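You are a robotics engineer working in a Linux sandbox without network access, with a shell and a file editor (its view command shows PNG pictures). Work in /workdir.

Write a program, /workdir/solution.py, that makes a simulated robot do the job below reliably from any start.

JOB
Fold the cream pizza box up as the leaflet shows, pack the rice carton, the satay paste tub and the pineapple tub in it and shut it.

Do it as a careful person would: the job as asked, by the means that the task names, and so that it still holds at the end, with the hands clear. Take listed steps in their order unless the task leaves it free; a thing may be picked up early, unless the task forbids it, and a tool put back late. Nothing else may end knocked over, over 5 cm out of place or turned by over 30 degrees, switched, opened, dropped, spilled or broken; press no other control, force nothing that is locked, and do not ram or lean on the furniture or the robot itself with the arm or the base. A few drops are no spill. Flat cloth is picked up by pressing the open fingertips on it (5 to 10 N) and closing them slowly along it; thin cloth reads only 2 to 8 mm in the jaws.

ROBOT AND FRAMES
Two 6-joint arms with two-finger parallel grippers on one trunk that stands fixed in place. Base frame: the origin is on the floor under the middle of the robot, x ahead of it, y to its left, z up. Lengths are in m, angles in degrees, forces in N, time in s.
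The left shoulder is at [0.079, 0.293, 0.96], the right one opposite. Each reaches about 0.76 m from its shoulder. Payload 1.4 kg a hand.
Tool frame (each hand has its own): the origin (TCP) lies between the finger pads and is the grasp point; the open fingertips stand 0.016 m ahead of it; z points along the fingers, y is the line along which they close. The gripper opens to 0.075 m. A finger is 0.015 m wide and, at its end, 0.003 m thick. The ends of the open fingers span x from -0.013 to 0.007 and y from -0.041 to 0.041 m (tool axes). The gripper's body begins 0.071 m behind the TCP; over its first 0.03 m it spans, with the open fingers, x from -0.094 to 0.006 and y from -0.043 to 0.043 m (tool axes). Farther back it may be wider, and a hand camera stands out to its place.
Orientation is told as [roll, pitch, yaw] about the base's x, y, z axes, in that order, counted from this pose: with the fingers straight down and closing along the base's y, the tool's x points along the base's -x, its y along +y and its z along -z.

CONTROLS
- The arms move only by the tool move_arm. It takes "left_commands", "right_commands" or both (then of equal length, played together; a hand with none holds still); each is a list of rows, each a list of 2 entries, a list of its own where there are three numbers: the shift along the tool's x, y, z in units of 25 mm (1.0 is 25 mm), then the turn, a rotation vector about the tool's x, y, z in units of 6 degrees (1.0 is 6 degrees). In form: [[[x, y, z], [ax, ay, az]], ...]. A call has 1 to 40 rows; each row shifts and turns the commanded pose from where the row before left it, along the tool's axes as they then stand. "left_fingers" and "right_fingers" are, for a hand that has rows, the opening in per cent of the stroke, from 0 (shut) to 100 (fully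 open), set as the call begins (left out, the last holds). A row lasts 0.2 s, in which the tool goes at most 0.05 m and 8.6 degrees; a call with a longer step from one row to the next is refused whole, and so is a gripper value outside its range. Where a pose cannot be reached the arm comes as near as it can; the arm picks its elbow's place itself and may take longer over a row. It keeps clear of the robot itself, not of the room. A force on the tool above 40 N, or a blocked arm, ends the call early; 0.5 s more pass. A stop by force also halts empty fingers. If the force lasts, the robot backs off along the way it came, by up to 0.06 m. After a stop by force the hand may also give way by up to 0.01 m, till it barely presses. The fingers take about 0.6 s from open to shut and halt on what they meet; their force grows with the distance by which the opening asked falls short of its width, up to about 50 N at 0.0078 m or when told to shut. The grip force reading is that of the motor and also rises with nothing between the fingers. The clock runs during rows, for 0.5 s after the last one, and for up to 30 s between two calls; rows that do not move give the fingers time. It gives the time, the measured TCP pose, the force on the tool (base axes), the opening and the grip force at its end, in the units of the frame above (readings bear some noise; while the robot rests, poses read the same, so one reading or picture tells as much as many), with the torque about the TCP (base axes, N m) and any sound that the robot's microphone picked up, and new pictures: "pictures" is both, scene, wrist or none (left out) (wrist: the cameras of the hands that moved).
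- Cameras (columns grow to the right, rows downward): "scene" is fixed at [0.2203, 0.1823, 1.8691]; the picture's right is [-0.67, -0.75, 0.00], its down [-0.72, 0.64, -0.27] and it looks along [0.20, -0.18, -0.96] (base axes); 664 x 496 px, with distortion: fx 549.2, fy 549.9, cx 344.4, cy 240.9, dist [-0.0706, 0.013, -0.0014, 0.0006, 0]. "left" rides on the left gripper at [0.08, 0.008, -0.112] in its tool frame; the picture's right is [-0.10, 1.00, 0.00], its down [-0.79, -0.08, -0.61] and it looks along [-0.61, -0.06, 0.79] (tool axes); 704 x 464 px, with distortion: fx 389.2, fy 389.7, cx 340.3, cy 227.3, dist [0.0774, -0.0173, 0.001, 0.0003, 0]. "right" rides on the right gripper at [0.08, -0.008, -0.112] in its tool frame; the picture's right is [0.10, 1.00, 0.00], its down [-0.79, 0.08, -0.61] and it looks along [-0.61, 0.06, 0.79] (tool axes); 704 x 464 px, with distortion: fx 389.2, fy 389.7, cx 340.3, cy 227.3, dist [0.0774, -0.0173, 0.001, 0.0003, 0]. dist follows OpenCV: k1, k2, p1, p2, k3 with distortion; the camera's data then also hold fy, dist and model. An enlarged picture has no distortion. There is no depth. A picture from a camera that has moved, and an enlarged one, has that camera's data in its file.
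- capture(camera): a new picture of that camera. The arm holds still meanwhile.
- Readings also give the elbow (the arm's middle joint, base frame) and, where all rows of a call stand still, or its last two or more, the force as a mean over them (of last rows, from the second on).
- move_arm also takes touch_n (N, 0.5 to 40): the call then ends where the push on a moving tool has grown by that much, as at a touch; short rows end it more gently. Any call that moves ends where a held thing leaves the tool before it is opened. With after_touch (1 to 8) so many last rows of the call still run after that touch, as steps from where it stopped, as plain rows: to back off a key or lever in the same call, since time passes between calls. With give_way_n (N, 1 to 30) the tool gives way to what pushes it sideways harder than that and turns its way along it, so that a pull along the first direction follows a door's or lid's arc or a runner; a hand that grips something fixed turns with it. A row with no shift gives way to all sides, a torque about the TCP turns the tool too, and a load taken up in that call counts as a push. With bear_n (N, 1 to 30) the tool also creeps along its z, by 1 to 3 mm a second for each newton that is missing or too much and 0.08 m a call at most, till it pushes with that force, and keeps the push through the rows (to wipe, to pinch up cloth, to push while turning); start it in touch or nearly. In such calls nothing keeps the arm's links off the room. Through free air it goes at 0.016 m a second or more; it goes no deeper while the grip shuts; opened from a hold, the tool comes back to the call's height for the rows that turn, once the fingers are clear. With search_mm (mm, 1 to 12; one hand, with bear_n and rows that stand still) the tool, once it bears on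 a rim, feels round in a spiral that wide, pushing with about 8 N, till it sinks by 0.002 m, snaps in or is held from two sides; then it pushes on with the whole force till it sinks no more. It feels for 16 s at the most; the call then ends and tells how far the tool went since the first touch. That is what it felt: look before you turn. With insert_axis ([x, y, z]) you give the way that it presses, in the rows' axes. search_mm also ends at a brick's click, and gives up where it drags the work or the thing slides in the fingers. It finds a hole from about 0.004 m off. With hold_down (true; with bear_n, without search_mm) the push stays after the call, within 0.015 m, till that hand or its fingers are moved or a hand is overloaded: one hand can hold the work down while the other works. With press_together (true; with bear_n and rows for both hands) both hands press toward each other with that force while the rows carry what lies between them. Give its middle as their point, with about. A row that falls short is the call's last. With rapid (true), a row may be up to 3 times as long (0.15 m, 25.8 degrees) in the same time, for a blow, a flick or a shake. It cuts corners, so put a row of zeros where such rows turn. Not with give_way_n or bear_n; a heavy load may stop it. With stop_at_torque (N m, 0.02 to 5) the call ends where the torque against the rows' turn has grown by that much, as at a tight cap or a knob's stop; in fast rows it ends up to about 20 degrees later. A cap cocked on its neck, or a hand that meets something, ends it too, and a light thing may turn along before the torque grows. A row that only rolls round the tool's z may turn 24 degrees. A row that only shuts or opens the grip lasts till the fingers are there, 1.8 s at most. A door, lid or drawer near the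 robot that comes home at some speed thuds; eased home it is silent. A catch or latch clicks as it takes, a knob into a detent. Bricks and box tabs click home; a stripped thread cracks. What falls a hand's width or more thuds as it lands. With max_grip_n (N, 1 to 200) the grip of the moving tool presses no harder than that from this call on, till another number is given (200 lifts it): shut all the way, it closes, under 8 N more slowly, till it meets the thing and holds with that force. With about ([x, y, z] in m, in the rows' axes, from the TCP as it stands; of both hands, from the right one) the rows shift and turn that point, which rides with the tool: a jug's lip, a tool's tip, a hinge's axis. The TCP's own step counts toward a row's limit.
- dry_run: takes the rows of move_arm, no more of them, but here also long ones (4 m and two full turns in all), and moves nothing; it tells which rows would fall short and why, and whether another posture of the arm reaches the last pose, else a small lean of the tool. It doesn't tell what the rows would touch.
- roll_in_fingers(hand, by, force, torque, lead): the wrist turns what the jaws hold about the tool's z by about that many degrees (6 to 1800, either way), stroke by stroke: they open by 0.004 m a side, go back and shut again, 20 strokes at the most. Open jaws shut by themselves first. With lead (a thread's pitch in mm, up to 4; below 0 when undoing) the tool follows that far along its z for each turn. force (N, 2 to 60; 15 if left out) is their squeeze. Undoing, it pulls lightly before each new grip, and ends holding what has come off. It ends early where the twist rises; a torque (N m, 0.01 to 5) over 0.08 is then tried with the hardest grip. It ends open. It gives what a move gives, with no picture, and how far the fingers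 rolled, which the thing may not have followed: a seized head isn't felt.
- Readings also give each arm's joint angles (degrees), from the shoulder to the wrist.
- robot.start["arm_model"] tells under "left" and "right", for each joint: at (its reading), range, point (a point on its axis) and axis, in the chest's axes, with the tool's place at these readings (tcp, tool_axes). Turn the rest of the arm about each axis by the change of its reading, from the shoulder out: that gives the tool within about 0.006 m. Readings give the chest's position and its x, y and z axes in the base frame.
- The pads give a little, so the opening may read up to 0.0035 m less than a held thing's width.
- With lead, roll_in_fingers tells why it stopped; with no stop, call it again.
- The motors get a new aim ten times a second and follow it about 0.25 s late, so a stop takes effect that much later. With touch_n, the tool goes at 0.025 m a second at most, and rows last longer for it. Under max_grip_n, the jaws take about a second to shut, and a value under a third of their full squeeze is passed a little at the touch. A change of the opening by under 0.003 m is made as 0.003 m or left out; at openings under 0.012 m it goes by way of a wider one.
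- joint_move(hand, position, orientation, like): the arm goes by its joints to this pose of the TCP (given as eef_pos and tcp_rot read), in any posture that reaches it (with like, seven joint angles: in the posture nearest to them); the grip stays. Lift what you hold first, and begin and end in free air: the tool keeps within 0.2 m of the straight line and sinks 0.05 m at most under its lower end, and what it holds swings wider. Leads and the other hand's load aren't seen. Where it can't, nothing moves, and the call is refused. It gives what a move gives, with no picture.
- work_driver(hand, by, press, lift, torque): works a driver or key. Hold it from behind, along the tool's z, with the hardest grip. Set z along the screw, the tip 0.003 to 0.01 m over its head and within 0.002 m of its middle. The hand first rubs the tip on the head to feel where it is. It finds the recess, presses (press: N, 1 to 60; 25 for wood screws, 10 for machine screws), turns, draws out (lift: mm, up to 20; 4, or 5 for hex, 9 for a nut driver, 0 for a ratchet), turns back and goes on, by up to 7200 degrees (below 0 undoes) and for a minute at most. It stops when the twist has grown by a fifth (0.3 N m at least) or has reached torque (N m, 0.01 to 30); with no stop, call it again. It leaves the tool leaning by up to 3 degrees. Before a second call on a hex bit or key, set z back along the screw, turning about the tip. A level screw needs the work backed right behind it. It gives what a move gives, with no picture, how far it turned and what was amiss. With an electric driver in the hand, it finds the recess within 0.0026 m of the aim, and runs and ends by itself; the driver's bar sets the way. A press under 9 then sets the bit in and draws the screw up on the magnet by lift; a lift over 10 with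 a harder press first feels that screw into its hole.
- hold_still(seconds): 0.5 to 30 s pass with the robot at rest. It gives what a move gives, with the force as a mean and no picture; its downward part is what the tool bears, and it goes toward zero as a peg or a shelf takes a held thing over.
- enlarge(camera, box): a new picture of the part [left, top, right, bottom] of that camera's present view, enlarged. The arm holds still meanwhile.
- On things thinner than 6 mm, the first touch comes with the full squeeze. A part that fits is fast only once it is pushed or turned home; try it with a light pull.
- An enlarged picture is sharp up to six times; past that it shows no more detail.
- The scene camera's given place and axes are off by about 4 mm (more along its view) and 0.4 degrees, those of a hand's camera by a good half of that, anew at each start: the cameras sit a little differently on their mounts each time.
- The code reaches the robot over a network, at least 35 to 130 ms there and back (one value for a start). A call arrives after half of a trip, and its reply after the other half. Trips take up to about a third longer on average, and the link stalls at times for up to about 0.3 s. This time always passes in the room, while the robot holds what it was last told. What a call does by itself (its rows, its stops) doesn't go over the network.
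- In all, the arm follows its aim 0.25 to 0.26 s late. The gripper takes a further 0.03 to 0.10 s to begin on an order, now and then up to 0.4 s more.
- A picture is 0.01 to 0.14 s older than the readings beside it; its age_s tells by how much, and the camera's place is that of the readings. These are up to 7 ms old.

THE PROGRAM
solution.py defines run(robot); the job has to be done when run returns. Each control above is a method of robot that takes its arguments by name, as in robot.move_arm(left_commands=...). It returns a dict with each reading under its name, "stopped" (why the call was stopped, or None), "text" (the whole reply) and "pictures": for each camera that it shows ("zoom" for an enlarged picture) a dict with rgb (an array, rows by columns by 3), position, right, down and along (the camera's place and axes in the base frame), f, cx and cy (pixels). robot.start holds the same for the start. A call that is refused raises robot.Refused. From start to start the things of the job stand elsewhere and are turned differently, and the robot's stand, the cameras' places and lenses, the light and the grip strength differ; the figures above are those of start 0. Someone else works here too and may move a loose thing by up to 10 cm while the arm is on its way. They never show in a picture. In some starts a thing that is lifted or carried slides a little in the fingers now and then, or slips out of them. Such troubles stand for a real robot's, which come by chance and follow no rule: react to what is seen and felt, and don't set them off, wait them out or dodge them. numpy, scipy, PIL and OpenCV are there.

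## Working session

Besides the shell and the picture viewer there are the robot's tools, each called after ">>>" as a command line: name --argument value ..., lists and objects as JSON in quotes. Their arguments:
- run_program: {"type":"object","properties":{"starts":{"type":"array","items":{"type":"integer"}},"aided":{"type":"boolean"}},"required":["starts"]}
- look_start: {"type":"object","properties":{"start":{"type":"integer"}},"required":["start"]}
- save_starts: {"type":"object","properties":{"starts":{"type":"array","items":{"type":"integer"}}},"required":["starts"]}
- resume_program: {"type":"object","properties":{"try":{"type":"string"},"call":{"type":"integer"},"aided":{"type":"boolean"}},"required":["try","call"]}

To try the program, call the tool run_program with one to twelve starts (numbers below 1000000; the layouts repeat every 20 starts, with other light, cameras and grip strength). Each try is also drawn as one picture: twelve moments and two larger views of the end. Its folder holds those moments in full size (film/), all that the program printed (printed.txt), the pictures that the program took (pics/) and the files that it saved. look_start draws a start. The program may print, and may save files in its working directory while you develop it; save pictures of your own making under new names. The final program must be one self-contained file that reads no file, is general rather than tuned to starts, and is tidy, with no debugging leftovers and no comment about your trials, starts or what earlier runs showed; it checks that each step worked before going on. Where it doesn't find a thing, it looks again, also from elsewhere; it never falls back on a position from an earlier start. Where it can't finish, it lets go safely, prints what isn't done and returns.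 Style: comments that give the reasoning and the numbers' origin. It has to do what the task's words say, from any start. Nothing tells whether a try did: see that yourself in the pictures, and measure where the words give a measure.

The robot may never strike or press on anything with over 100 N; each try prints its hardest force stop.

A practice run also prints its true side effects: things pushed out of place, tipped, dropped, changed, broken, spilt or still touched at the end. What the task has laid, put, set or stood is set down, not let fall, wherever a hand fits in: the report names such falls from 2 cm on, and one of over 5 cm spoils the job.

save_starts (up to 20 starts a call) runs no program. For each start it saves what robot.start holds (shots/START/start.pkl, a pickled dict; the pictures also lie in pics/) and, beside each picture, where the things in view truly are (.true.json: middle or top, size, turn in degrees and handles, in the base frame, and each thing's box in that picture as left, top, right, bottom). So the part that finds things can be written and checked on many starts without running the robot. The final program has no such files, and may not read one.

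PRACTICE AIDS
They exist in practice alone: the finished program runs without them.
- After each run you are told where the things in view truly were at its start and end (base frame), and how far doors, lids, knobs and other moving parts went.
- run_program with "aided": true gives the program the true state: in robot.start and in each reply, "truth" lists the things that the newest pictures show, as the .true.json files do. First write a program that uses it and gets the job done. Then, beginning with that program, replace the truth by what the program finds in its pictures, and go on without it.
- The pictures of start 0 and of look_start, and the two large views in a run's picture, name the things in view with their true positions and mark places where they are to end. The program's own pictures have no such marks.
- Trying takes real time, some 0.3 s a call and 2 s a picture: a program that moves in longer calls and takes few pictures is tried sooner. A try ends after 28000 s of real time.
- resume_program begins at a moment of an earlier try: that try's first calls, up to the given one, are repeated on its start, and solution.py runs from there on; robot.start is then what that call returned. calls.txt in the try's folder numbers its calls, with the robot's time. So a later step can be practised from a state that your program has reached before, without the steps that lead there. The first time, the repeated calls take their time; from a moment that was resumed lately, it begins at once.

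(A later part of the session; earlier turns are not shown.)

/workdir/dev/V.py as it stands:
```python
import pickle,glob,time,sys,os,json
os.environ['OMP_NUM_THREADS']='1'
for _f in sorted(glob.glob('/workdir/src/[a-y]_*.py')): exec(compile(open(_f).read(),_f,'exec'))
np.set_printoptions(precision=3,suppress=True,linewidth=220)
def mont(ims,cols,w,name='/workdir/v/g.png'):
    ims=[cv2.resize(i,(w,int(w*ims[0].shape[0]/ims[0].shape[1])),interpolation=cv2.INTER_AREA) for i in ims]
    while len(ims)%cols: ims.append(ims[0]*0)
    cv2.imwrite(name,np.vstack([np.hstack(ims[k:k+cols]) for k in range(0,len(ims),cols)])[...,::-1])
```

```bash
cd /workdir && cat src/j_tray.py src/n_run.py
```

```text
# ------------------------------------------------------------------------------------------------ folding the tray
# A crease keeps about 0.58 of what it has been bent beyond 14 degrees. The long ones take about 0.25 N m, an ear's
# 0.07 N m; the forces below are these over the lever, plus what keeps a pad from slipping (friction about 1).

def plan_tip(bench, box, s):
    """A flat side is too short to be lifted by its edge against its crease. So it is held down instead, and the whole
    blank is swung up about that crease by the opposite edge, at five times the lever."""
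    frame, far, rise = box.frame, 'side' + MARK[-s], A([0, 3, 6, 10, 15, 21, 28, 35, 42, 50])
    d, pivot, swing = s * frame.ex, frame.at(s * 81.5, 0, 1.5), turn(s * frame.ey, rise)
    rest = box.cloud(apart_from('side' + MARK[s])) - pivot
    card = np.vstack([pivot + rest @ turn(s * frame.ey, a).T for a in (25, 58)])
    forces = apply(swing, d * col(np.interp(rise, (20, 50), (7, 4))) + UP * col(np.minimum(2, rise / 5)))
    options = []
    for middle in (30, -20):    # the push has to aim at the holding finger, or the blank spins about it
        pads = Pads(d, 0.06, (8, 14), LEANS, (middle - 30, middle, middle + 30))
        edge = box.at(far, np.c_[-s * 126.3 + 0 * pads.place, pads.place, 1 + 0 * pads.place])
        points = pivot + apply(swing, (edge - pivot)[:, None]) - UP * np.clip(0.0448 * sind(box[far]), 0, 0.01)
        cost = 0.05 * abs(pads.tilt - 14) + 0.03 * pads.lean + 0.015 * abs(pads.place - 20)
        # The crease levers the side up about its outer part, which therefore has to lie on the table.
        spots = [(s * 94, y, 0.02 * abs(y - 30)) for y in (middle - 20, middle, middle + 20)
                 if bench.room.inside(frame.at(s * 118, y, 0)) > 0]
        options += [(Ways(arm, bench.room, pads.R, pads.tip, points, forces, cost, 0.06, 0.03 * UP - BESIDE * d,
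                          (3, 0.04 * UP - AWAY * d)), holds(arm.other, bench.room, frame, spots, -20 * UP, card))
                    for arm in bench.arms if spots]
    return pair(options)


def tip_blank(bench, s):
    way, hold = planned(bench, plan_tip, s)
    out, side = -s * bench.box.frame.ex, 'side' + MARK[s]
    with held_down(bench, hold):
        catch_edge(bench, way, out, bench.box['side' + MARK[-s]] < 5)
        way.arm.move(*way.aims[1:], step=0.01, rest=5)
        ease_back(way, 3, out)
    bench.look({side: (0, 21, 45)})


def plan_side(bench, box, s):
    """A pad takes the side's edge from outside, then its face, and lays it nearly flat on the base."""
    frame, side, out = box.frame, 'side' + MARK[s], s * box.frame.ex
    angles = np.r_[np.arange(box[side], 171, 12), 176]
    along, normal = out * col(cosd(angles)) + UP * col(sind(angles)), UP * col(cosd(angles)) - out * col(sind(angles))
    edge = 44.8 * along - 1.5 * normal - (UP + sind(8) * out) * col(np.interp(angles, (60, 90), (16, 9)))
    face = col(np.interp(angles, (90, 130, 176), (36, 38, 36))) * along - 2.5 * normal
    path = edge + (face - edge) * col(np.clip((angles - 78) / 12, 0, 1))
    path[:, 2] = np.maximum(path[:, 2], 0.5)
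    forces = col(np.interp(angles, (60, 100), (6, 7.5))) * normal - col(np.interp(angles, (20, 60), (4, 0))) * along
    others = box.raised(apart_from(side))
    card = np.vstack([others] + [box.bent({side: a}).cloud(family(side)) for a in (90, 115, 140, 170)])
    options, sprung = [], int(np.searchsorted(angles, 88))
    for arm in bench.arms:      # each hand keeps to its own end of the box
        pads = Pads(-out, 0.045, (4, 8, 12), LEANS, (20, 45, 65))
        points = frame.at(s * 81.5, 0, 1.5) + (path + (arm.side * col(pads.place) * frame.ey)[:, None]) / 1000
        cost = 0.1 * abs(pads.tilt - 8) + 0.02 * pads.lean + 0.02 * pads.place
        spots = [(s * x, -arm.side * y, 0.03 * y + 0.04 * (15 - x)) for x in (15, -10) for y in (15, 40, 65)]
        options.append((Ways(arm, bench.room, pads.R, pads.tip, points, forces, cost, 0.045, 0.03 * UP + 0.012 * out,
                             (sprung, 0.04 * UP + AWAY * out), others, 0.014, 0.002),
                        holds(arm.other, bench.room, frame, spots, 4 * out - 22 * UP, card)))
    return *pair(options), sprung


def raise_side(bench, s):
    way, hold, sprung = planned(bench, plan_side, s)
    arm, first, out = way.arm, way.aims[0], s * bench.box.frame.ex
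    with held_down(bench, hold):
        bench.approach(way)
        arm.move(first.off(0.012 * out))
        arm.settle()
        arm.move(first.off(force=-4 * out), step=0.005)
        arm.lead(way.aims)
        arm.move(way.aims[-1].off(force=-14 * UP), step=0.01, rest=5)
        arm.move(*[aim.off() for aim in way.aims[:sprung:-1]], way.aims[sprung].off(AWAY * out), way.exit, step=0.012)
    # Pressed on the front and back walls, the ears may have been bent outward.
    bench.look({'side' + MARK[s]: (5, 83, 110)}, *({end + ' ear' + MARK[s]: (-45, -7, 10)} for end in ('front', 'back')))


# The shut fingers' edges, as points about the tip (mm): whichever of them leads is what meets a panel.
FINGER_EDGES = np.vstack([np.linspace((x, s * y, 0), (far, s * wide, back), 34) for s in (-1, 1) for x, y, far, wide, back in
                          ((6, 3, 7, 25, -68), (-6, 3, -94, 20, -51), (0, 3, -30, 25, -68), (-6, 0, -94, 0, -51))])


def leading(points, panel):
    """Of each row of points (flat frame), the one that meets the panel first when they come from outside."""
    return points[np.arange(len(points)), np.where(panel.depth(points) > 0, points[..., 2], -99).argmax(-1)]


def plan_ear(bench, box, ear):
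    """Shut fingertips sweep the ear round from outside, low down, so that they do not tip the side outward."""
    frame, s, end = box.frame, 1 if ear[-1] == '+' else -1, 1 if 'back' in ear else -1
    angles = steps(min(box[ear], 60) - 16, 156, 20)
    R, lean, follow = upright_hands(frame, (0, 12, 24, 36), range(0, 360, 30), range(0, 360, 20), range(4))
    R = turn(UP, s * end * 0.3 * np.outer(follow, angles - 70)) @ R[:, None]
    reachable = [ik(arm.side, frame.at(s * 60, end * 80, 35), R[:, [0, -1]])[1].min(1) > -15 for arm in bench.arms]
    R, lean, follow = (v[np.any(reachable, 0)] for v in (R, lean, follow))
    spot, swept = A([s * 95, end * 124, 0]), box.bent({ear: angles})
    panel_axes = swept.placed(ear)[0]
    contact = np.stack([leading(spot + FINGER_EDGES @ np.swapaxes(R[:, k], 1, 2) @ panel_axes[k], PANELS[ear])
                        for k in range(len(angles))], 1)
    points = swept.at(ear, spot) - contact[..., 2:] * panel_axes[..., 2] / 1000
    lever = abs(contact[..., 1]) - 83.5
    tipping = (abs(contact[..., 0]) - 81.5) / np.maximum(lever, 1) * cosd(angles)   # torque on the side per that on the ear
    cost = 6 * np.maximum(tipping.max(1) - 0.35, 0) + 1.5 * np.maximum(-tipping.min(1) - 0.35, 0) + \
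        0.1 * contact[..., 2].mean(1) + 0.01 * lean + 0.15 * follow
    keep, sprung = (lever.min(1) > 18) & (cost < 9), int(np.searchsorted(angles, 58))
    others = box.raised(apart_from(ear))
    card = np.vstack([others] + [box.bent({ear: a}).cloud([ear]) for a in (60, 110, 150)])
    spots = [(x, -end * y, 0.005 * abs(y - 50) + 0.01 * abs(x)) for x in (-35, 0, 35) for y in (15, 50, 108)]
    return *pair((Ways(arm, bench.room, R[keep], TIP, points[keep], 1.5 * panel_axes[..., 2], cost[keep], 0.0, 0.05 * UP,
                       (sprung, 0.05 * UP), others), holds(arm.other, bench.room, frame, spots, -12 * UP, card, (0, 20, 40)))
                 for arm in bench.arms), sprung


def fold_ear(bench, ear):
    way, hold, sprung = planned(bench, plan_ear, ear)
    arm, side = way.arm, PANELS[ear].parent
    with held_down(bench, hold):
        bench.approach(way)
        arm.move(way.aims[0].off())
        arm.settle(1)
        arm.lead(way.aims[1:], tries=2)
        bench.rig.wait(5)       # the crease gives a little more while it is held
        arm.move(*[aim.off() for aim in way.aims[sprung:][::-1]], way.exit, step=0.02)
    bench.look({side: (bench.box[side] - 25, bench.box[side] - 4, bench.box[side] + 8), ear: (-45, 88, 115)})


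def plan_rock(bench, box, wall):
    """Flat card gives a pad next to no hold. So the tray is pinched by an ear and rocked over the wall's crease: the
    table then bends the wall, which afterwards stands up enough for a finger to get under it."""
    frame, end, rise = box.frame, 1 if wall == 'back' else -1, steps(0, 56, 7.5)
    pivot, swing = frame.at(0, end * 86.5, 1.5), turn(-end * frame.ex, rise)
    pads, options = Pads(frame.ey, 0.0, (0,), (-25, -12, 0, 12, 25)), []
    for s in (-1, 1):
        ear = f'{wall} ear{MARK[s]}'
        point = box.bent({ear: 90}).at(ear, (s * 99, end * 108, 1.5))
        clear = hand_gap(point - pads.R @ TIP, pads.R, 0.036, box.raised(apart_from(ear)))
        keep = clear > 0.005
        options.append(Ways(bench.left if end > 0 else bench.right, bench.room, swing @ pads.R[keep, None], TIP,
                            pivot + swing @ (point - pivot), -UP * col(np.interp(rise, (0, 14), (2, 9))),
                            (0.04 * abs(pads.lean) - 100 * np.minimum(clear, 0.012) + 1.2)[keep], 0.036,
                            0.045 * UP, (0, 0.045 * UP)))
    return cheapest(*options),


def pinch_card(bench, way):
    arm, aim = way.arm, way.aims[0].off()
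    bench.approach(way)
    bench.confirm(arm)
    arm.move(aim.off(0.75 * (way.hover.p - aim.p)))
    arm.settle()
    arm.move(aim, step=0.01)
    arm.settle(1)
    if not 0.001 < arm.grip(0.0, max_grip_n=200) < 0.006:       # the card reads 2 mm
        raise Setback('the card is not between the fingers')


def rock_tray(bench, wall):
    way, = planned(bench, plan_rock, wall)
    bench.rest(way.arm.other)
    pinch_card(bench, way)
    way.arm.move(*way.aims, step=0.012, rest=10)
    way.arm.move(*[aim.off(force=aim.force / 3) for aim in way.aims[::-1]], way.aims[0].off(), step=0.02)
    way.arm.grip(0.03, rest=2)
    way.arm.move(way.exit, step=0.015)
    bench.look({wall: (-2, 21, 45)})


def plan_push(bench, box, path):
    """The leading fingertip's way along a path: y and z (mm), its push along y and z (N), the fingers' opening (mm)
    and how far they point toward the box (degrees)."""
    frame, pads = box.frame, Pads(box.frame.ey, 0.0, (0, 6), (-25, -12, 0, 12, 25), (-40, -10, 20))
    y, z, _, _, opening, tilt = path.T
    middles = frame.at(np.c_[0 * y, y - opening / 2 * cosd(tilt), z - opening / 2 * sind(tilt)])
    cost = 0.2 * pads.tilt + 0.08 * abs(pads.lean) + 0.03 * abs(pads.place + 10)
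    card = np.vstack([box.raised(), box.bent({'front': 90, 'top': 0, 'inner': 0}).cloud(family('front'))])
    spots = [(x, y, 0.01 * abs(y - 30) + 0.01 * abs(x)) for x in (-35, 0, 35) for y in (5, 30, 55)]
    walls, enter = box.raised(['side-', 'side+', 'back ear-', 'back ear+']), 0.02 * (UP - frame.ey)
    return pair((Ways(arm, bench.room, turn(frame.ex, tilt) @ pads.R[:, None], pads.tip,
                      middles + (col(pads.place) * frame.ex)[:, None] / 1000, path[:, 2:4] @ [frame.ey, UP], cost,
                      opening[0] / 1000, enter, (-1, UP * (0.105 - z[-1] / 1000)), walls, 0.0, 0.006),
                 holds(arm.other, bench.room, frame, spots, -2 * frame.ey - 14 * UP, card)) for arm in bench.arms)


# Pushed over in one go, the front strip would drive the ears inward and jam on them. So it is first only curled into
# a hook, and let go. The hook then comes down on the ears from above while the wall still leans out, which presses
# them level. The other finger brings the wall upright, and the first takes the inner wall down. A hook that has been
# closed before hangs low, and is brought over the ears by its wall.
CURL = [(-112, 84, 3, 1, 0, 8), (-84, 84, 3, 0, 0, 0), (-70, 81, 4, -1, 0, 0), (-59, 77, 4.5, -2, 0, 0),
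        (-52, 70, 3.5, -4, 0, 0), (-51, 62, 1, -6, 0, 0), (-55, 54, -1, -7, 0, 0), (-58, 45, -2, -8, 0, 0)]
UNCURL = [(-62, 62, 0, -2, 0, 0), (-80, 76, 0, 0, 0, 0), (-112, 84, 0, 0, 0, 0)]
OPEN_HOOK = [(-116, 80, 0, 0, 56, 0), (-90, 78, 0, 0, 56, 0), (-72, 72, 1, -1, 56, 0), (-57, 61, 1, -2, 56, 0),
             (-52, 51, 1, -3, 56, 0), (-49, 42, 1, -5, 51, 0)]
LOW_HOOK = [(-90, 55, 0, 0, 56, 24), (-78, 53, 0, -2, 56, 24), (-64, 51, 1, -2, 56, 24), (-46, 44, 2, -3, 56, 24),
            (-48, 40, 2, -4, 47, 12)]
LOCK = [(-50, 36, 0, -5, 41, 0), (-54, 32, 0, -6, 35, 0), (-58, 24, 0, -6, 30, 0), (-62, 15, 0, -4, 26, 0)]


def hook(box):
    """How far the inner wall is turned over against the front wall."""
    return box['top'] + box['inner']


def plan_curl(bench, box):
    """The shut fingers first point under the strip's edge, and come upright as it rises."""
    rise = steps(min(box['front'], 55), 62, 9)
    push = np.minimum((rise - rise[0]) / 4, 3)
    start = np.c_[-87 - 95 * cosd(rise), 95 * sind(rise) - 11, push, push / 2, 0 * rise, np.interp(rise, (30, 62), (28, 16))]
    return plan_push(bench, box, np.vstack([start, CURL, UNCURL]))


def curl_front(bench):
    way, hold = planned(bench, plan_curl)
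    arm, curl, uncurl = way.arm, -len(CURL + UNCURL), -len(UNCURL)
    with held_down(bench, hold):
        bench.approach(way)
        arm.move(way.aims[0].off(-0.02 * bench.box.frame.ey))
        arm.settle()
        arm.move(*way.aims[:curl + 1], step=0.005)
        arm.lead(way.aims[curl + 1:uncurl], most=10, stuck=0.011)
        bench.rig.wait(3)
        arm.move(*way.aims[uncurl:], way.exit, step=0.015)
    bench.look({'front': (5, 54, 75), 'top': (-5, 52, 85)})


def lock_front(bench):
    path = A((LOW_HOOK if hook(bench.box) > 88 else OPEN_HOOK) + LOCK, float)
    way, hold = planned(bench, plan_push, path)
    arm, clicks = way.arm, bench.rig.clicks
    with held_down(bench, hold):
        bench.approach(way)
        arm.move(way.aims[0])
        arm.settle()
        for aim, opening in zip(way.aims[1:], path[1:, 4] / 1000):
            if opening < 0.04 and arm.now().point[2] > TABLE + 0.044:       # the outer finger would land on the wall
                break
            if abs(opening - arm.read('finger_gap')) > 0.003:
                arm.grip(opening, aim, rest=0, max_grip_n=30)
            arm.lead([aim], tries=2, most=17)
        if arm.now().point[2] < TABLE + 0.027:
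            seat_inner_wall(bench, arm, way.aims[-1])
        arm.move(arm.now().off(0.02 * UP), way.exit, step=0.015)
    if bench.rig.clicks > clicks:
        bench.box = bench.box.bent(TRAY)
        bench.look({'front': (40, 90, 95)})
    else:
        bench.look({'front': (0, 55, 95), 'inner': (-30, 35, 130)})


def seat_inner_wall(bench, arm, last):
    """The inner wall's tabs scrape over the base, so the fingers rise as they shut. Under a push from above and an
    easing grip it then creeps till the tabs find their slots; a fingertip on the wall's top seats it fully."""
    frame, clicks = bench.box.frame, bench.rig.clicks
    pinch = Aim(last.p + 0.003 * UP - frame.ey * (82 + frame.local(last.p)[1]) / 1000, last.R)
    for lift in (2, 5, 8):
        arm.grip(0.024, pinch.off(0.005 * frame.ey - 0.006 * UP), max_grip_n=200)
        if arm.grip(0.0, pinch.off(force=lift * UP), 5) < 0.0115:       # the double wall reads 9 mm
            break
    else:
        arm.grip(0.03, pinch)
        return
    for push, squeezes in ((14, (18, 13, 10, 7, 4)), (22, (30, 18, 13, 10, 7, 4))):
        for squeeze in squeezes:
            arm.grip(0.0, pinch.off(force=-push * UP), 4, max_grip_n=squeeze)
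        if bench.rig.clicks > clicks:
            break
    arm.grip(0.03, pinch, max_grip_n=200)
    arm.move(pinch.off(0.05 * UP))
    if bench.rig.clicks > clicks:
        top = Aim.at(frame.at(frame.local(pinch.point)[0], -83, WALL + CARD), pinch.R)
        arm.grip(0.0, top.off(0.015 * UP))
        arm.settle(1)
        arm.move(top, top.off(force=-18 * UP), step=0.008, rest=3)
        arm.move(top.off(0.02 * UP), step=0.015)


TRAY = dict.fromkeys(family('front') + family('side-') + family('side+'), 90.0)


# --------------------------------------------------------------------------------------------------------- the job

def back_off(bench):
    """Takes the push off both hands, sets down or opens what they hold, and lifts them clear."""
    for arm in sorted(bench.arms, key=lambda arm: arm.busy):
        arm.trim, arm.busy = np.zeros(6), False
        now, gap = arm.now(), float(arm.read('finger_gap'))
        try:
            if arm is bench.carrier and gap > 0.02:
                arm.move(now.off(UP * (TABLE + 0.01 - now.point[2])), step=0.005, touch_n=6)
        except Setback:     # the touch that was wanted
            now = arm.now()
        for part in (lambda: arm.move(now, step=0.01), lambda: gap > 0.001 and arm.grip(gap + 0.015, max_grip_n=200),
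                     lambda: arm.move(now.back(0.03), now.back(0.03).off(0.03 * UP), step=0.012)):
            try:
                part()
            except Setback:
                pass
    if bench.grip:
        bench.box = bench.box.put(Frame(*bench.box.frame.place[:3]))
    bench.grip = bench.carrier = None


def insist(bench, what, step, good=None, fair=None, tries=4):
    """Repeats a step, in other postures if there are any, till it has run through and what is seen or heard tells
    that it is done well; in the end it is enough if it is done fairly."""
    upset = done = False
    for attempt in range(tries + 1):
        for arm in bench.arms:
            arm.shunned, arm.used = arm.shunned + arm.used if attempt else [], []
        try:
            if upset:
                back_off(bench)
                if bench.sightings:     # before they are calibrated, the hands' cameras cannot measure the box
                    bench.look_afresh()
            upset = False
            if good() if good else done:
                return
            if attempt < tries:
                step()
                done = True
        except Setback as setback:
            print(f'{what}: {setback}')
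            upset = True
    if upset or not (fair and fair()):
        raise GiveUp(what)


def bend_to(bench, crease, least, fair, step, *args):
    insist(bench, f'folding the {crease}', lambda: step(bench, *args), lambda: bench.box[crease] > least,
           lambda: bench.box[crease] > fair)


def get_bearings(bench):
    def step():
        bench.find_blank()
        bench.find_room(bench.calibrate(6, True))

    insist(bench, 'finding the blank and what lies round it', step)


def lay_out(bench):
    def step():
        bring(bench, next(places(bench, bench.box, FLAT_YAWS, spare=0.018))[0])
        bench.calibrate(4, False)

    insist(bench, 'laying the blank out', step)


def fold_tray(bench):
    for s in (1, -1):
        bend_to(bench, 'side' + MARK[s], 11, 8, tip_blank, s)
    for s in (1, -1):
        bend_to(bench, 'side' + MARK[s], 72, 62, raise_side, s)
    for ear in ('front ear+', 'front ear-', 'back ear+', 'back ear-'):
        bend_to(bench, ear, 76, 66, fold_ear, ear)
    bend_to(bench, 'front', 15, 11, rock_tray, 'front')
    insist(bench, 'rolling the front wall over', lambda: curl_front(bench), lambda: hook(bench.box) > 43,
           lambda: hook(bench.box) > 36)
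    insist(bench, 'locking the front wall', lambda: lock_front(bench), lambda: bench.rig.clicks >= 2,
           lambda: bench.rig.clicks >= 1)       # each of the two tabs clicks home


def fold_lid(bench):
    bend_to(bench, 'back', 8, 5, rock_tray, 'back')
    insist(bench, 'raising the lid', lambda: raise_lid(bench), lambda: lid_rise(bench.box) > 28)
    for s in (1, -1):
        bend_to(bench, 'wing' + MARK[s], WING_GOOD, 76, fold_wing, s)
    bend_to(bench, 'flap', 58, 50, fold_flap)
    insist(bench, 'setting the tray down', lambda: park(bench))


def fill(bench):
    """A thing that has first to be dragged within reach waits till the others have made room. When all are in, they
    are looked over once more."""
    items = sorted(bench.room.items, key=lambda item: not in_reach(bench, item, item.frame))
    for last_round in (False, True):
        for item in items:
            insist(bench, f'packing the {item.name}', lambda: pack(bench, item), lambda: is_packed(bench, item, 73),
                   lambda: is_packed(bench, item, 79), 1 if last_round and item.packed else 4)
        if not last_round:
            insist(bench, 'looking the things over', lambda: look_over(bench))


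def look_over(bench):
    view = bench.glance(bench.right, bench.box.frame.at(block((-70, 0, 70), (-70, 0, 70), (35,))))
    bench.confirm(bench.right)
    for item in bench.room.items:
        bench.spot(item, view, bench.box.frame, 0.2)
        is_packed(bench, item, 79)


def is_packed(bench, item, within):
    """Whether all of the thing stands within so many mm of the box's middle; the walls are at 80."""
    item.packed = bool(item.frame) and \
        abs(bench.box.frame.local(item.outline(item.frame, item.foot, (0,)))[:, :2]).max() < within
    return item.packed


def close(bench):
    insist(bench, 'shutting the lid', lambda: shut(bench), lambda: bench.box['back'] + bench.box['lid'] > 174)
    for arm in bench.arms:
        bench.rest(arm)


STAGES = [get_bearings, lay_out, fold_tray, fold_lid, fill, close]


def run(robot):
    bench = Bench(robot)
    try:
        for stage in STAGES:
            stage(bench)
    except (GiveUp, Setback, robot.Refused) as failure:
        print(f'Not done: {failure}, and all that comes after it.')
        back_off(bench)
```

```bash
cd /workdir && cat src/b_box.py; cat dev/lg; cat dev/mk
```

```text
# ----------------------------------------------------------------------------------------------------- the box
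# The blank's die line, measured in enlarged pictures (mm, flat frame). "-" is the side at x < 0.

CARD = 3.0                  # thickness, mm
WALL = 45.0                 # from a wall's crease to its top, mm


class Panel:
    """One flat piece of the blank: it turns about axis through pivot, and folds up for angles above 0."""

    def __init__(self, parent, pivot, axis, outline):
        self.parent, self.pivot, self.axis, self.outline = parent, A([*pivot, CARD / 2]), axis, A(outline, float)
        along = unit(np.roll(self.outline, -1, 0) - self.outline)
        self.normals = np.c_[along[:, 1], -along[:, 0]]
        self.offsets = dot(self.normals, self.outline)
        low, high = self.outline.min(0), self.outline.max(0)
        inner = np.stack(grid(*(np.arange(a + 3.5, b, 8) for a, b in zip(low, high))), -1)
        self.inner = inner[self.depth(inner) > 0]
        rim = [np.linspace(a, b, int(norm(b - a) / 4) + 1, endpoint=False)
               for a, b in zip(self.outline, np.roll(self.outline, -1, 0))]
        points = np.vstack([self.inner] + rim)
        self.points = np.c_[points, np.full(len(points), CARD / 2)]

    def depth(self, flat):
        """How far these points lie inside the outline (below 0: outside)."""
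        return (self.offsets - flat[..., :2] @ self.normals.T).min(-1)


def _panels():
    def mirrored(half):
        return half + [(-x, y) for x, y in half[::-1]]

    panels = {
        'base': Panel(None, (0, 0), X, mirrored([(81.5, -86.5), (81.5, 86.5)])),
        'front': Panel('base', (0, -86.5), -X, mirrored([(83, -131.5), (83, -92), (81.5, -86.5)])),
        'top': Panel('front', (0, -131.5), -X, mirrored([(78.7, -138.5), (78.7, -131.5)])),
        'inner': Panel('top', (0, -138.5), -X, mirrored([(75.8, -181.5), (78.7, -138.5)])),
        'back': Panel('base', (0, 86.5), X, mirrored([(81.5, 86.5), (81.5, 131.5)])),
        'lid': Panel('back', (0, 131.5), X, mirrored([(77.5, 131.5), (77.5, 294.6)])),
        'flap': Panel('lid', (0, 294.6), X, mirrored([(72, 294.6), (60.5, 331)]))}
    for s, mark in ((-1, '-'), (1, '+')):
        def sided(points):
            return [(s * x, y) for x, y in points][::s]

        panels['side' + mark] = Panel('base', (s * 81.5, 0), -s * Y, sided(
            [(81.5, -83.5), (126.3, -83.5), (126.3, 83.5), (81.5, 83.5)]))
        panels['front ear' + mark] = Panel('side' + mark, (0, -83.3), -X, sided(
            [(84.5, -142), (115, -142), (124.7, -122), (124.7, -83.5), (84.5, -83.5)]))
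        panels['back ear' + mark] = Panel('side' + mark, (0, 83.3), X, sided(
            [(84.5, 83.5), (124.7, 83.5), (124.7, 115.5), (115, 135.3), (84.5, 135.3)]))
        panels['wing' + mark] = Panel('lid', (s * 77, 0), -s * Y, sided(
            [(77, 138), (84.5, 139.3), (92, 144.3), (99, 152.5), (106.5, 164.3), (113.7, 178.7), (113.7, 273),
             (77, 286.7)]))
    return panels


PANELS = _panels()
CREASES = list(PANELS)[1:]
MARK = {-1: '-', 1: '+'}


def family(name):
    """A panel and all that hang on it."""
    return [name] + [n for child, panel in PANELS.items() if panel.parent == name for n in family(child)]


def apart_from(*names):
    return [n for n in PANELS if not any(n in family(name) for name in names)]


class Box:
    """The box at one moment: its frame and the angle of each crease."""

    def __init__(self, frame, angles=None):
        self.frame, self.angles, self._placed = frame, {**dict.fromkeys(CREASES, 0.0), **(angles or {})}, {}

    def __getitem__(self, crease):
        return self.angles[crease]

    def bent(self, angles):
        return Box(self.frame, {**self.angles, **angles})

    def put(self, frame):
        return Box(frame, self.angles)

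    def placed(self, name):
        """Axes and origin of the flat frame as it rides on this panel. Angles may be arrays: many boxes at once."""
        if name not in self._placed:
            panel = PANELS[name]
            if panel.parent:
                R, o = self.placed(panel.parent)
                Q = turn(panel.axis, self.angles[name])
                self._placed[name] = R @ Q, o + apply(R, panel.pivot - Q @ panel.pivot) / 1000
            else:
                self._placed[name] = self.frame.R, self.frame.origin
        return self._placed[name]

    def along(self, name, direction):
        return apply(self.placed(name)[0], np.asarray(direction, float))

    def at(self, name, flat):
        """Where a point of a panel is; flat z runs from 0 on the outer face to CARD on the inner one."""
        return self.placed(name)[1] + self.along(name, flat) / 1000

    def cloud(self, names=PANELS):
        return np.vstack([self.at(n, PANELS[n].points) for n in names])

    def raised(self, names=PANELS):
        """The points that stand higher than flat card: what a hand could run into."""
        points = self.cloud(names)
        return thinned(points[points[:, 2] > TABLE + 0.005], 0.005)

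    def solids(self):
        return [self.at(n, np.c_[p.outline, np.full(len(p.outline), CARD / 2)]) for n, p in PANELS.items()]

    def hides(self, eye, points, names=PANELS):
        """Whether one of these panels lies between the eye and each point; card within 2 mm of a point is its own."""
        hidden = np.zeros(points.shape[:-1], bool)
        for name in names:
            R, o = self.placed(name)
            a, b = (eye - o) @ R * 1000 - UP * CARD / 2, (points - o) @ R * 1000 - UP * CARD / 2
            behind = (a[..., 2] * b[..., 2] < 0) & (abs(b[..., 2]) > 2)
            a, b = np.broadcast_to(a, b.shape)[behind], b[behind]
            hidden[behind] |= PANELS[name].depth(a + (b - a) * col(a[:, 2] / (a[:, 2] - b[:, 2]))) > -1
        return hidden


def _edges():
    """For each panel, points 4 mm apart on its cut edges and on its own crease, the direction from each into the
    panel, and which of them are on the crease. Slits, and the inner wall's two tabs, are left out."""
    edges = {}
    for name in CREASES:
        panel, rows = PANELS[name], []
        for a, b, n in zip(panel.outline, np.roll(panel.outline, -1, 0), panel.normals):
            count = int(norm(b - a) / 4)
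            for p in a + (b - a) * col((np.arange(count) + 0.5) / max(count, 1)):
                crease = norm(np.cross(A([*p, CARD / 2]) - panel.pivot, panel.axis)) < 0.6
                slit = any(other.depth(p + n * d) > 0 for other in PANELS.values() for d in (1, 2.5, 4))
                if crease or not (slit or (p[1] < -181 and 25 < abs(p[0]) < 65)):
                    rows.append((*p, CARD / 2, *-n, 0, crease))
        edges[name] = A(rows)[:, :3], A(rows)[:, 3:6], A(rows)[:, 6] > 0
    return edges


EDGES = _edges()

#!/usr/bin/env python3
# lg RUN [from call] : compact log (only changed angles)
import sys,glob,re
for d in sorted(glob.glob(f'/workdir/runs/{sys.argv[1]}'+('' if '_start' in sys.argv[1] else '*'))):
    print('=====',d.split('/')[-1]); last={}; line=prev=''; c0=int(sys.argv[2]) if len(sys.argv)>2 else 0; c=0
    for l in open(d+'/log.txt'):
        l=l.rstrip(); m=re.match(r'\[(\d+) (\d+)\]\s*(.*)',l)
        if m: c=int(m.group(1))
        if not m:
            if c>=c0 and '^^' not in l and 'File' in l or 'Error' in l or 'GiveUp' in l or 'Setback' in l or 'NoWay' in l: print('   ',l.strip()[:150])
            continue
        if m.group(3).startswith('. '): continue
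        b=re.sub(r'\s+',' ',m.group(3)).replace('[ ','[').replace(' ]',']')
        t=re.match(r'true \[([^\]]*)\](.*?)(\| .*)?$',b)
        if t:
            p=[float(x) for x in t.group(1).split()]; now={k:int(v) for k,v in re.findall(r'(s[-+]|fe[-+]|be[-+]|w[-+]|fl|[FTIBL])(-?\d+)',t.group(2))}
            b=f'-> {p[0]*1000:.0f},{p[1]*1000:.0f},{p[2]:.0f}'+(f',{p[3]:.0f}' if p[3] else '')+' '+' '.join(f'{k}{now.get(k,0)}' for k in {**last,**now} if abs(now.get(k,0)-last.get(k,0))>=3)+' '+re.sub(r' cpu.*','',t.group(3) or '')
            last={k:(now.get(k,0) if abs(now.get(k,0)-last.get(k,0))>=3 else last.get(k,0)) for k in {**last,**now}}
            b=re.sub(r'\| err (\S+) (\S+) (\S+) (\S+)(.*)',lambda m:(lambda e,a:('|'+' '.join(([f'{x:.0f}' for x in e] if max(abs(e[0]),abs(e[1]),3*abs(e[2]),2*abs(e[3]))>4 else [])+a)).rstrip('|'))([float(x) for x in m.groups()[:4]],[w for w in m.group(5).split() if int(re.search(r'\d+$',w).group())>=(7 if w[0] not in 'TI' else 16)]),b).strip()
            if c>=c0 and (b!=prev or len(b.split())>2): print(' ',b,end='')
            prev=' '.join(b.split()[:2])
        elif c>=c0 and not b.startswith(('STAGE','spot','room edge','let_go')) and 'held thing left' not in b or c>=c0 and ' False ' in b: print(f'\n[{c} {m.group(2)}]',re.sub(r' mem \d+$','',b).replace('hand out of reach, approached as far as the arm can','short').replace('; the commanded pose is now the measured one','')[:200],end='')
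    print()
#!/usr/bin/env python3
# mk [cheat=1] [until=N] [from=NNN_startS:call] [plain=1]
import sys,glob,pickle,base64,py_compile
o=dict(a.split('=') for a in sys.argv[1:]); s=''.join(open(f).read() for f in sorted(glob.glob('/workdir/src/[a-y]_*.py')))
if not o.get('plain'):
    state=None
    if 'from' in o:
        d,c=o['from'].split(':'); d=glob.glob(f'/workdir/runs/{d}')[0]; f=open(d+'/rec.pkl','rb')
        while True:
            try: r=pickle.load(f)
            except EOFError: break
            if r['kind']=='state' and r['call']==int(c): state=base64.b64encode(r['data']).decode()
        assert state
    s+=open('/workdir/dev/hook.py').read()+f"CHEAT={o.get('cheat',0)}\nUNTIL={o.get('until',99)}\nSTATE={state!r}\nFILM={1 if o.get('film')=='1' else o.get('film',0)!r}\n"
    if 'extra' in o: s+=open(o['extra']).read()
open('/workdir/solution.py','w').write(s); py_compile.compile('/workdir/solution.py',doraise=True); print(len(s.splitlines()),'lines')
```

```bash
cd /workdir && cat /tmp/b1.py; sed -n 1,200p dev/hook.py
```

```text
exec(open('/workdir/dev/R.py').read())
np.set_printoptions(precision=1,suppress=True,linewidth=200)
for name in sys.argv[1:]:
    r=Run(name); M=[m for m in r.recs if m['kind']=='move']
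    for k,m in enumerate(M):
        if m['text'] and 'held thing' not in m['text']:
            B=unplain([v for v in r.recs if v['kind']=='view' and v['call']<=m['call'] and v['truth']][-1]['truth']); F=B.frame
            print('==',name,m['call'],m['tag'],[l[:130] for l in m['text'].splitlines() if 'stopped' in l or 'short' in l][:2])
            for mm in M[k-2:k+1]:
              for n in mm['poses']:
                d=mm['arms'][n]; P=Posture(SIDE[n],d['q']); p,R=mm['poses'][n][-1]; qc=ik(SIDE[n],p,R)[0]
                print('  ',mm['call'],n[0],len(mm['poses'][n]),'aim',F.local(d['aim']).round(),'now',F.local(d['now']).round(),'F',(d['force']@F.R).round(),'ft',(d['ft']@F.R).round(),'cmd-now',round(norm(p-P.p)*1000),round(norm(turned(R,P.R))),'q',d['q'].round(),'dq',(qc-d['q']).round())


# ================================================================ development hook
import pickle,builtins,time,inspect,traceback,io,zlib,base64,resource
TRUTH_NAME={'side-':'left side','side+':'right side','front':'front wall','top':'wall top','inner':'inner wall','back':'back wall','lid':'lid','flap':'lid flap',
 'front ear-':'left front ear','front ear+':'right front ear','back ear-':'left back ear','back ear+':'right back ear','wing-':'left lid wing','wing+':'right lid wing'}
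SHORT={'side-':'s-','side+':'s+','front':'F','top':'T','inner':'I','back':'B','lid':'L','flap':'fl','front ear-':'fe-','front ear+':'fe+','back ear-':'be-','back ear+':'be+','wing-':'w-','wing+':'w+'}
np.set_printoptions(precision=3,suppress=True,linewidth=220)
def log(*a):
    with open('log.txt','a') as f: builtins.print(f'[{H.calls} {H.t:.0f}]',*a,file=f)
def print(*a): builtins.print(*a); log('!!',*a)
def where(): return '/'.join(f.function for f in inspect.stack(0)[::-1] if f.filename==inspect.currentframe().f_code.co_filename and f.function not in ('<lambda>','insist','bend_to','_play','move','run','_run','where','call','g','do_job','<listcomp>'))
class Hook:
    def __init__(s): s.calls=0; s.t=0; s.T={}; s.stamp={}; s.gauge=(np.eye(3),np.zeros(3)); s.stage=0; s.nviews=0; s.jump={}
    def note(s,r):
        s.t=r.get('t',s.t); t=r.get('truth')
        if t:
            for x in (t['things'] if isinstance(t,dict) else t): s.T[x['name']]=x; s.stamp[x['name']]=s.calls
H=Hook()
class Proxy:
    def __init__(s,robot): s._r=robot; s.start=robot.start; s.Refused=robot.Refused; H.note(robot.start)
    def __getattr__(s,name):
        f=getattr(s._r,name)
        def call(**k):
            H.calls+=1
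            r=f(**k); H.note(r)
            odd=[l for l in r.get('text','').splitlines() if l.startswith('heard') or 'short by' in l or 'out of reach' in l]
            if r.get('stopped') or odd: log('   ~',where(),r.get('stopped'),[o[:150] for o in odd])
            return r
        return call
def true_frame():
    b=H.T.get('cream pizza box')
    if not b: return None
    c,yaw,tilt=A(b['centre']),b['yaw'],b['tilt']
    P={n:A(H.T['cream pizza box '+TRUTH_NAME[n]]['pivot']) for n in ('side-','side+','front','back') if H.stamp.get('cream pizza box '+TRUTH_NAME[n],-9)>=H.stamp['cream pizza box']-0}
    if len(P)==4:
        u,v=P['side+']-P['side-'],P['back']-P['front']; y2=np.degrees(np.arctan2(u[1]-v[0],u[0]+v[1])); yaw+=np.clip((y2-yaw+180)%360-180,-.5,.5)
        tilt=np.degrees(np.arcsin(v[2]/norm(v))) if abs(v[2])>.0011 else 0
    F=Frame(0,0,yaw,tilt); return Frame(*(c-F.at(0,0,1.5))[:2],yaw,tilt)
def gauged(F):
    R,o=H.gauge; return Frame(*(R@A([*F.place[:2],0])+o)[:2],F.place[2]+np.degrees(np.arctan2(R[1,0],R[0,0])),F.place[3])
def true_box():
    F=true_frame()
    return F and Box(gauged(F),{n:H.T.get('cream pizza box '+t,{}).get('now',0) for n,t in TRUTH_NAME.items()})
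def true_item(name):
    t=H.T.get(name); return t and gauged(Frame(*t['centre'][:2],t['yaw']))
def show(box): return f"{box.frame.place} "+' '.join(f'{SHORT[n]}{box[n]:.0f}' for n in CREASES if abs(box[n])>=1.5)
def plain(box): return box and (box.frame.place,dict(box.angles))
def record(d):
    with open('rec.pkl','ab') as f: pickle.dump(d,f)
_take=Bench.take
def take(self,arm=None,of=None):
    v=_take(self,arm,of); v.call=H.calls; c=v.camera
    record(dict(kind='view',call=H.calls,name=arm.name if arm else 'scene' if of is None else 'zoom',lens={k:x for k,x in c.picture.items() if k!='rgb'},position=c.position,R=c.R,open=zlib.compress(np.packbits(v.open).tobytes()),tint=v.tint,tag=where(),box=plain(self.box),truth=plain(true_box()),q=v.shot.q,
        items={i.name:(true_item(i.name).place,H.T[i.name]['foot_top_z'],H.T[i.name]['tilt'],H.stamp[i.name]) for i in self.room.items if i.name in H.T}))
    return v
Bench.take=take
_play=Rig._play
def play(self,poses,options):
    first={a.name:a.command for a in self.arms}; tag=where()
    try: return _play(self,poses,options)
    finally:
        call=H.calls; film=None
        if FILM and not tag.endswith('/go') and 'settle' not in tag and (FILM==1 or any(w in tag for w in FILM.split(','))):
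            self.robot.capture(camera='scene'); film=plain(true_box()); B=true_box()
            log('     .',tag.split('/')[-1],*[f'{a.name[0]} aim {B.frame.local(a.aim.point).round()} now {B.frame.local(a.now().point).round()} F {(a.read("ft_force")@B.frame.R).round()}' for a in poses],show(B))
        record(dict(kind='move',call=call,tag=tag,first=first,poses={a.name:w for a,w in poses.items()},options=options,text=self.reply['text'] if 'short' in self.reply['text'] or self.reply['stopped'] else '',film=film,
            arms={a.name:dict(aim=a.aim.point,force=a.aim.force,now=a.now().point,q=a.joints(),ft=a.read('ft_force'),gap=a.read('finger_gap'),trim=a.trim) for a in self.arms}))
Rig._play=play
_cal=Bench.calibrate
def calibrate(self,count,rough):
    views=_cal(self,count,rough); F,G=true_frame(),self.box.frame
    if F:
        R=turn(UP,G.place[2]-F.place[2]); H.gauge=R,G.origin-R@F.origin
    log('calibrated',len(self.sightings),'blank',G.place,'true',F and F.place); record(dict(kind='cal',call=H.calls,errors=[self.left.errors,self.right.errors,self.scene_errors],gauge=H.gauge,box=plain(self.box)))
    return views
Bench.calibrate=calibrate
_room=Bench.find_room
def find_room(self,views):
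    _room(self,views); r=self.room; log('room edge',r.edge.place,'leaflet',r.leaflet.place,'board',r.board.place,[i.frame and i.frame.place for i in r.items],'true',[true_item(i.name) and true_item(i.name).place for i in r.items])
Bench.find_room=find_room
_spot=Bench.spot
def spot(self,item,view,*a):
    ok=_spot(self,item,view,*a); t=true_item(item.name); log('  spot',item.name,ok,item.frame and item.frame.place,'true',t and t.place,H.T.get(item.name,{}).get('foot_top_z'),H.T.get(item.name,{}).get('tilt'))
    if CHEAT and t: item.frame=t; return True
    return ok
Bench.spot=spot
_track=Bench.track
def track(self,views,box,doubts):
    T=true_box(); record(dict(kind='track',call=H.calls,views=[v.call for v in views],box=plain(box),doubts=doubts,truth=plain(T),tag=where(),held=bool(self.grip),stamp={n:H.stamp.get('cream pizza box '+t,-1) for n,t in TRUTH_NAME.items()}))
    if CHEAT: log('  true',show(T)); return T
    t0=time.process_time(); got=_track(self,views,box,doubts)
    if T:
        d=got.frame.place-T.frame.place
        log('  true',show(T),f'| err {d[0]*1000:.1f} {d[1]*1000:.1f} {d[2]:.1f} {d[3]:.1f}',' '.join(f'{SHORT[n]}{got[n]-T[n]:+.0f}' for n in CREASES if abs(got[n]-T[n])>=3),f'cpu {time.process_time()-t0:.1f}')
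    else: log('  seen',show(got))
    return got
Bench.track=track
_confirm=Bench.confirm
def confirm(self,arm):
    n=H.calls; before=self.box
    try: _confirm(self,arm)
    finally:
        T=true_box(); d=T and norm(T.frame.at(block((-80,80),(-80,80),(0,)))-before.frame.at(block((-80,80),(-80,80),(0,)))).max()
        record(dict(kind='confirm',call=H.calls,views=list(range(n+1,H.calls+1)),box=plain(before),truth=plain(T),tag=where()))
        if T and d>.004: log('  confirm: truly off by',round(d*1000))
    if CHEAT and T and d>.006: raise Moved('the box has been moved')
Bench.confirm=confirm
_find=Bench.find
def find(self,item):
    log('  find',item.name)
    if not CHEAT: return _find(self,item)
    self.take(); item.frame=true_item(item.name); item.foot=H.T[item.name]['foot_top_z'][0]
Bench.find=find
class Pk(pickle.Pickler):
    def persistent_id(s,o):
        if isinstance(o,type) and globals().get(o.__name__) is o: return ('c',o.__name__)
        if isinstance(o,Proxy): return ('robot',)
        if isinstance(o,np.ndarray) and o.ndim==3 and o.dtype==np.uint8: return ('rgb',o.shape)
class Un(pickle.Unpickler):
    def persistent_load(s,i): return globals()[i[1]] if i[0]=='c' else s.robot if i[0]=='robot' else np.broadcast_to(np.uint8(0),i[1])
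def save(bench):
    f=io.BytesIO(); Pk(f).dump((bench,H.__dict__)); record(dict(kind='state',call=H.calls,data=zlib.compress(f.getvalue())))
def timed(name):
    f=globals()[name]
    def g(bench,*a,**k):
        if name not in ('slide','carry','back_off','take_tray','let_go'): save(bench)
        return f(bench,*a,**k)
    globals()[name]=g
for nm in 'slide tip_blank raise_side fold_ear rock_tray curl_front lock_front raise_lid fold_wing fold_flap carry fetch pack park shut back_off take_tray let_go'.split(): timed(nm)
def run(robot):
    robot=Proxy(robot); t0=time.time()
    if STATE:
        u=Un(io.BytesIO(zlib.decompress(base64.b64decode(STATE)))); u.robot=robot; bench,h=u.load(); H.__dict__.update(h); bench.rig.reply=robot.start; bench.__dict__.setdefault('guesses',[]); [a.__dict__.setdefault(k,[]) for a in bench.arms for k in ('used','shunned')]
    else: bench=Bench(robot)
    try:
        for H.stage in range(H.stage,min(len(STAGES),UNTIL)):
            save(bench); log('STAGE',STAGES[H.stage].__name__); STAGES[H.stage](bench)
    except Exception:
        log(traceback.format_exc()[-1500:])
    log('END real',round(time.time()-t0),'cpu',round(time.process_time()),'mem',resource.getrusage(0).ru_maxrss//1000,'true',true_box() and show(true_box()))
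```

```bash
cd /workdir && grep -h -i 'blocked' runs/0[89]*/calls.txt 2>/dev/null | head -5; grep -l -i 'blocked' runs/*/log.txt | tr '\n' ' '; cat dev/R.py | head -70
```

```text
runs/021_start14/log.txt runs/038_start14/log.txt runs/062_start14/log.txt runs/068_start0/log.txt runs/070_start0/log.txt runs/094_start0/log.txt runs/094_start1/log.txt runs/094_start7/log.txt # offline access to recorded runs
exec(open('/workdir/dev/V.py').read()); exec(open('/workdir/dev/lay.py').read())
import zlib
def unplain(b): return b and Box(Frame(*b[0]),b[1])
class Run:
    def __init__(s,name):
        s.dir=sorted(glob.glob(f'/workdir/runs/{name}*'),key=len)[0]; s.name=s.dir.split('/')[-1]; s.recs=[]; f=open(s.dir+'/rec.pkl','rb')
        while True:
            try: s.recs.append(pickle.load(f))
            except EOFError: break
        s.views={r['call']:r for r in s.recs if r['kind']=='view'}; s.tracks=[r for r in s.recs if r['kind']=='track']
        s.files={}
        pics=sorted((p for p in glob.glob(s.dir+'/pics/*.png') if not os.path.basename(p).startswith('000')),key=lambda p:int(os.path.basename(p).split('_')[0]))
        seq=[r for r in s.recs if r['kind']=='view' or r['kind']=='move' and r.get('film')]
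        for p,r in zip(pics[-len(seq):],seq):
            if r['kind']=='view': s.files[r['call']]=p
    def view(s,call):
        r=s.views[call]; rgb=cv2.imread(s.files[call])[...,::-1].copy(); cam=Camera(dict(r['lens'],rgb=rgb),r['position'],r['R'])
        op=np.unpackbits(np.frombuffer(zlib.decompress(r['open']),np.uint8))[:rgb.shape[0]*rgb.shape[1]].reshape(rgb.shape[:2])>0
        cam.cover=lambda *a: ~op
        v=View(cam,[],r['tint']); del cam.cover; v.rec=r; v.name=r['name']; return v
def draw(v,boxes=(),cols=((255,0,0),(0,255,0),(0,128,255)),cam=None,gain=None,mask=True):
    im=v.camera.picture['rgb'].astype(float); im=np.clip(im*(gain or 200/np.percentile(im,97)),0,255).astype(np.uint8)
    if mask: im[~v.open]//=2
    for b,c in zip(boxes,cols):
        pts,px,n,o,_=contour(b,cam or v.camera,CREASES); ok=o&in_sight(v,b,pts,px)
        for p in px[ok]: cv2.circle(im,(int(p[0]*4),int(p[1]*4)),4,c,-1,shift=2)
    return im

import io
class Un(pickle.Unpickler):
    def persistent_load(s,i): return globals()[i[1]] if i[0]=='c' else s.robot if i[0]=='robot' else np.broadcast_to(np.uint8(0),i[1])
def state(run,call,robot=None):
    r=[x for x in run.recs if x['kind']=='state' and x['call']==call][-1]; u=Un(io.BytesIO(zlib.decompress(r['data']))); u.robot=robot; return u.load()[0]

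class _Arm:
    def __init__(s,name): s.name=name; s.side=SIDE[name]
def calibrated(run,call,errors):
    """a view taken with zero errors, under the errors found afterwards"""
    v=run.view(call); s=Shot.__new__(Shot); s.told=v.camera; s.q=v.rec['q']; s.arm=_Arm(v.name) if v.name in SIDE else None
    v.camera=s.camera(errors[{'left':0,'right':1}.get(v.name,2)]); return v
def room_views(r):
    cal=[x for x in r.recs if x['kind']=='cal'][0]
    first=[calibrated(r,c,cal['errors']) for c in r.views if c<=cal['call'] and 'calibrate' in r.views[c]['tag']]
    return cal,first,[r.view(c) for c in r.views if 'find_room' in r.views[c]['tag']]
```

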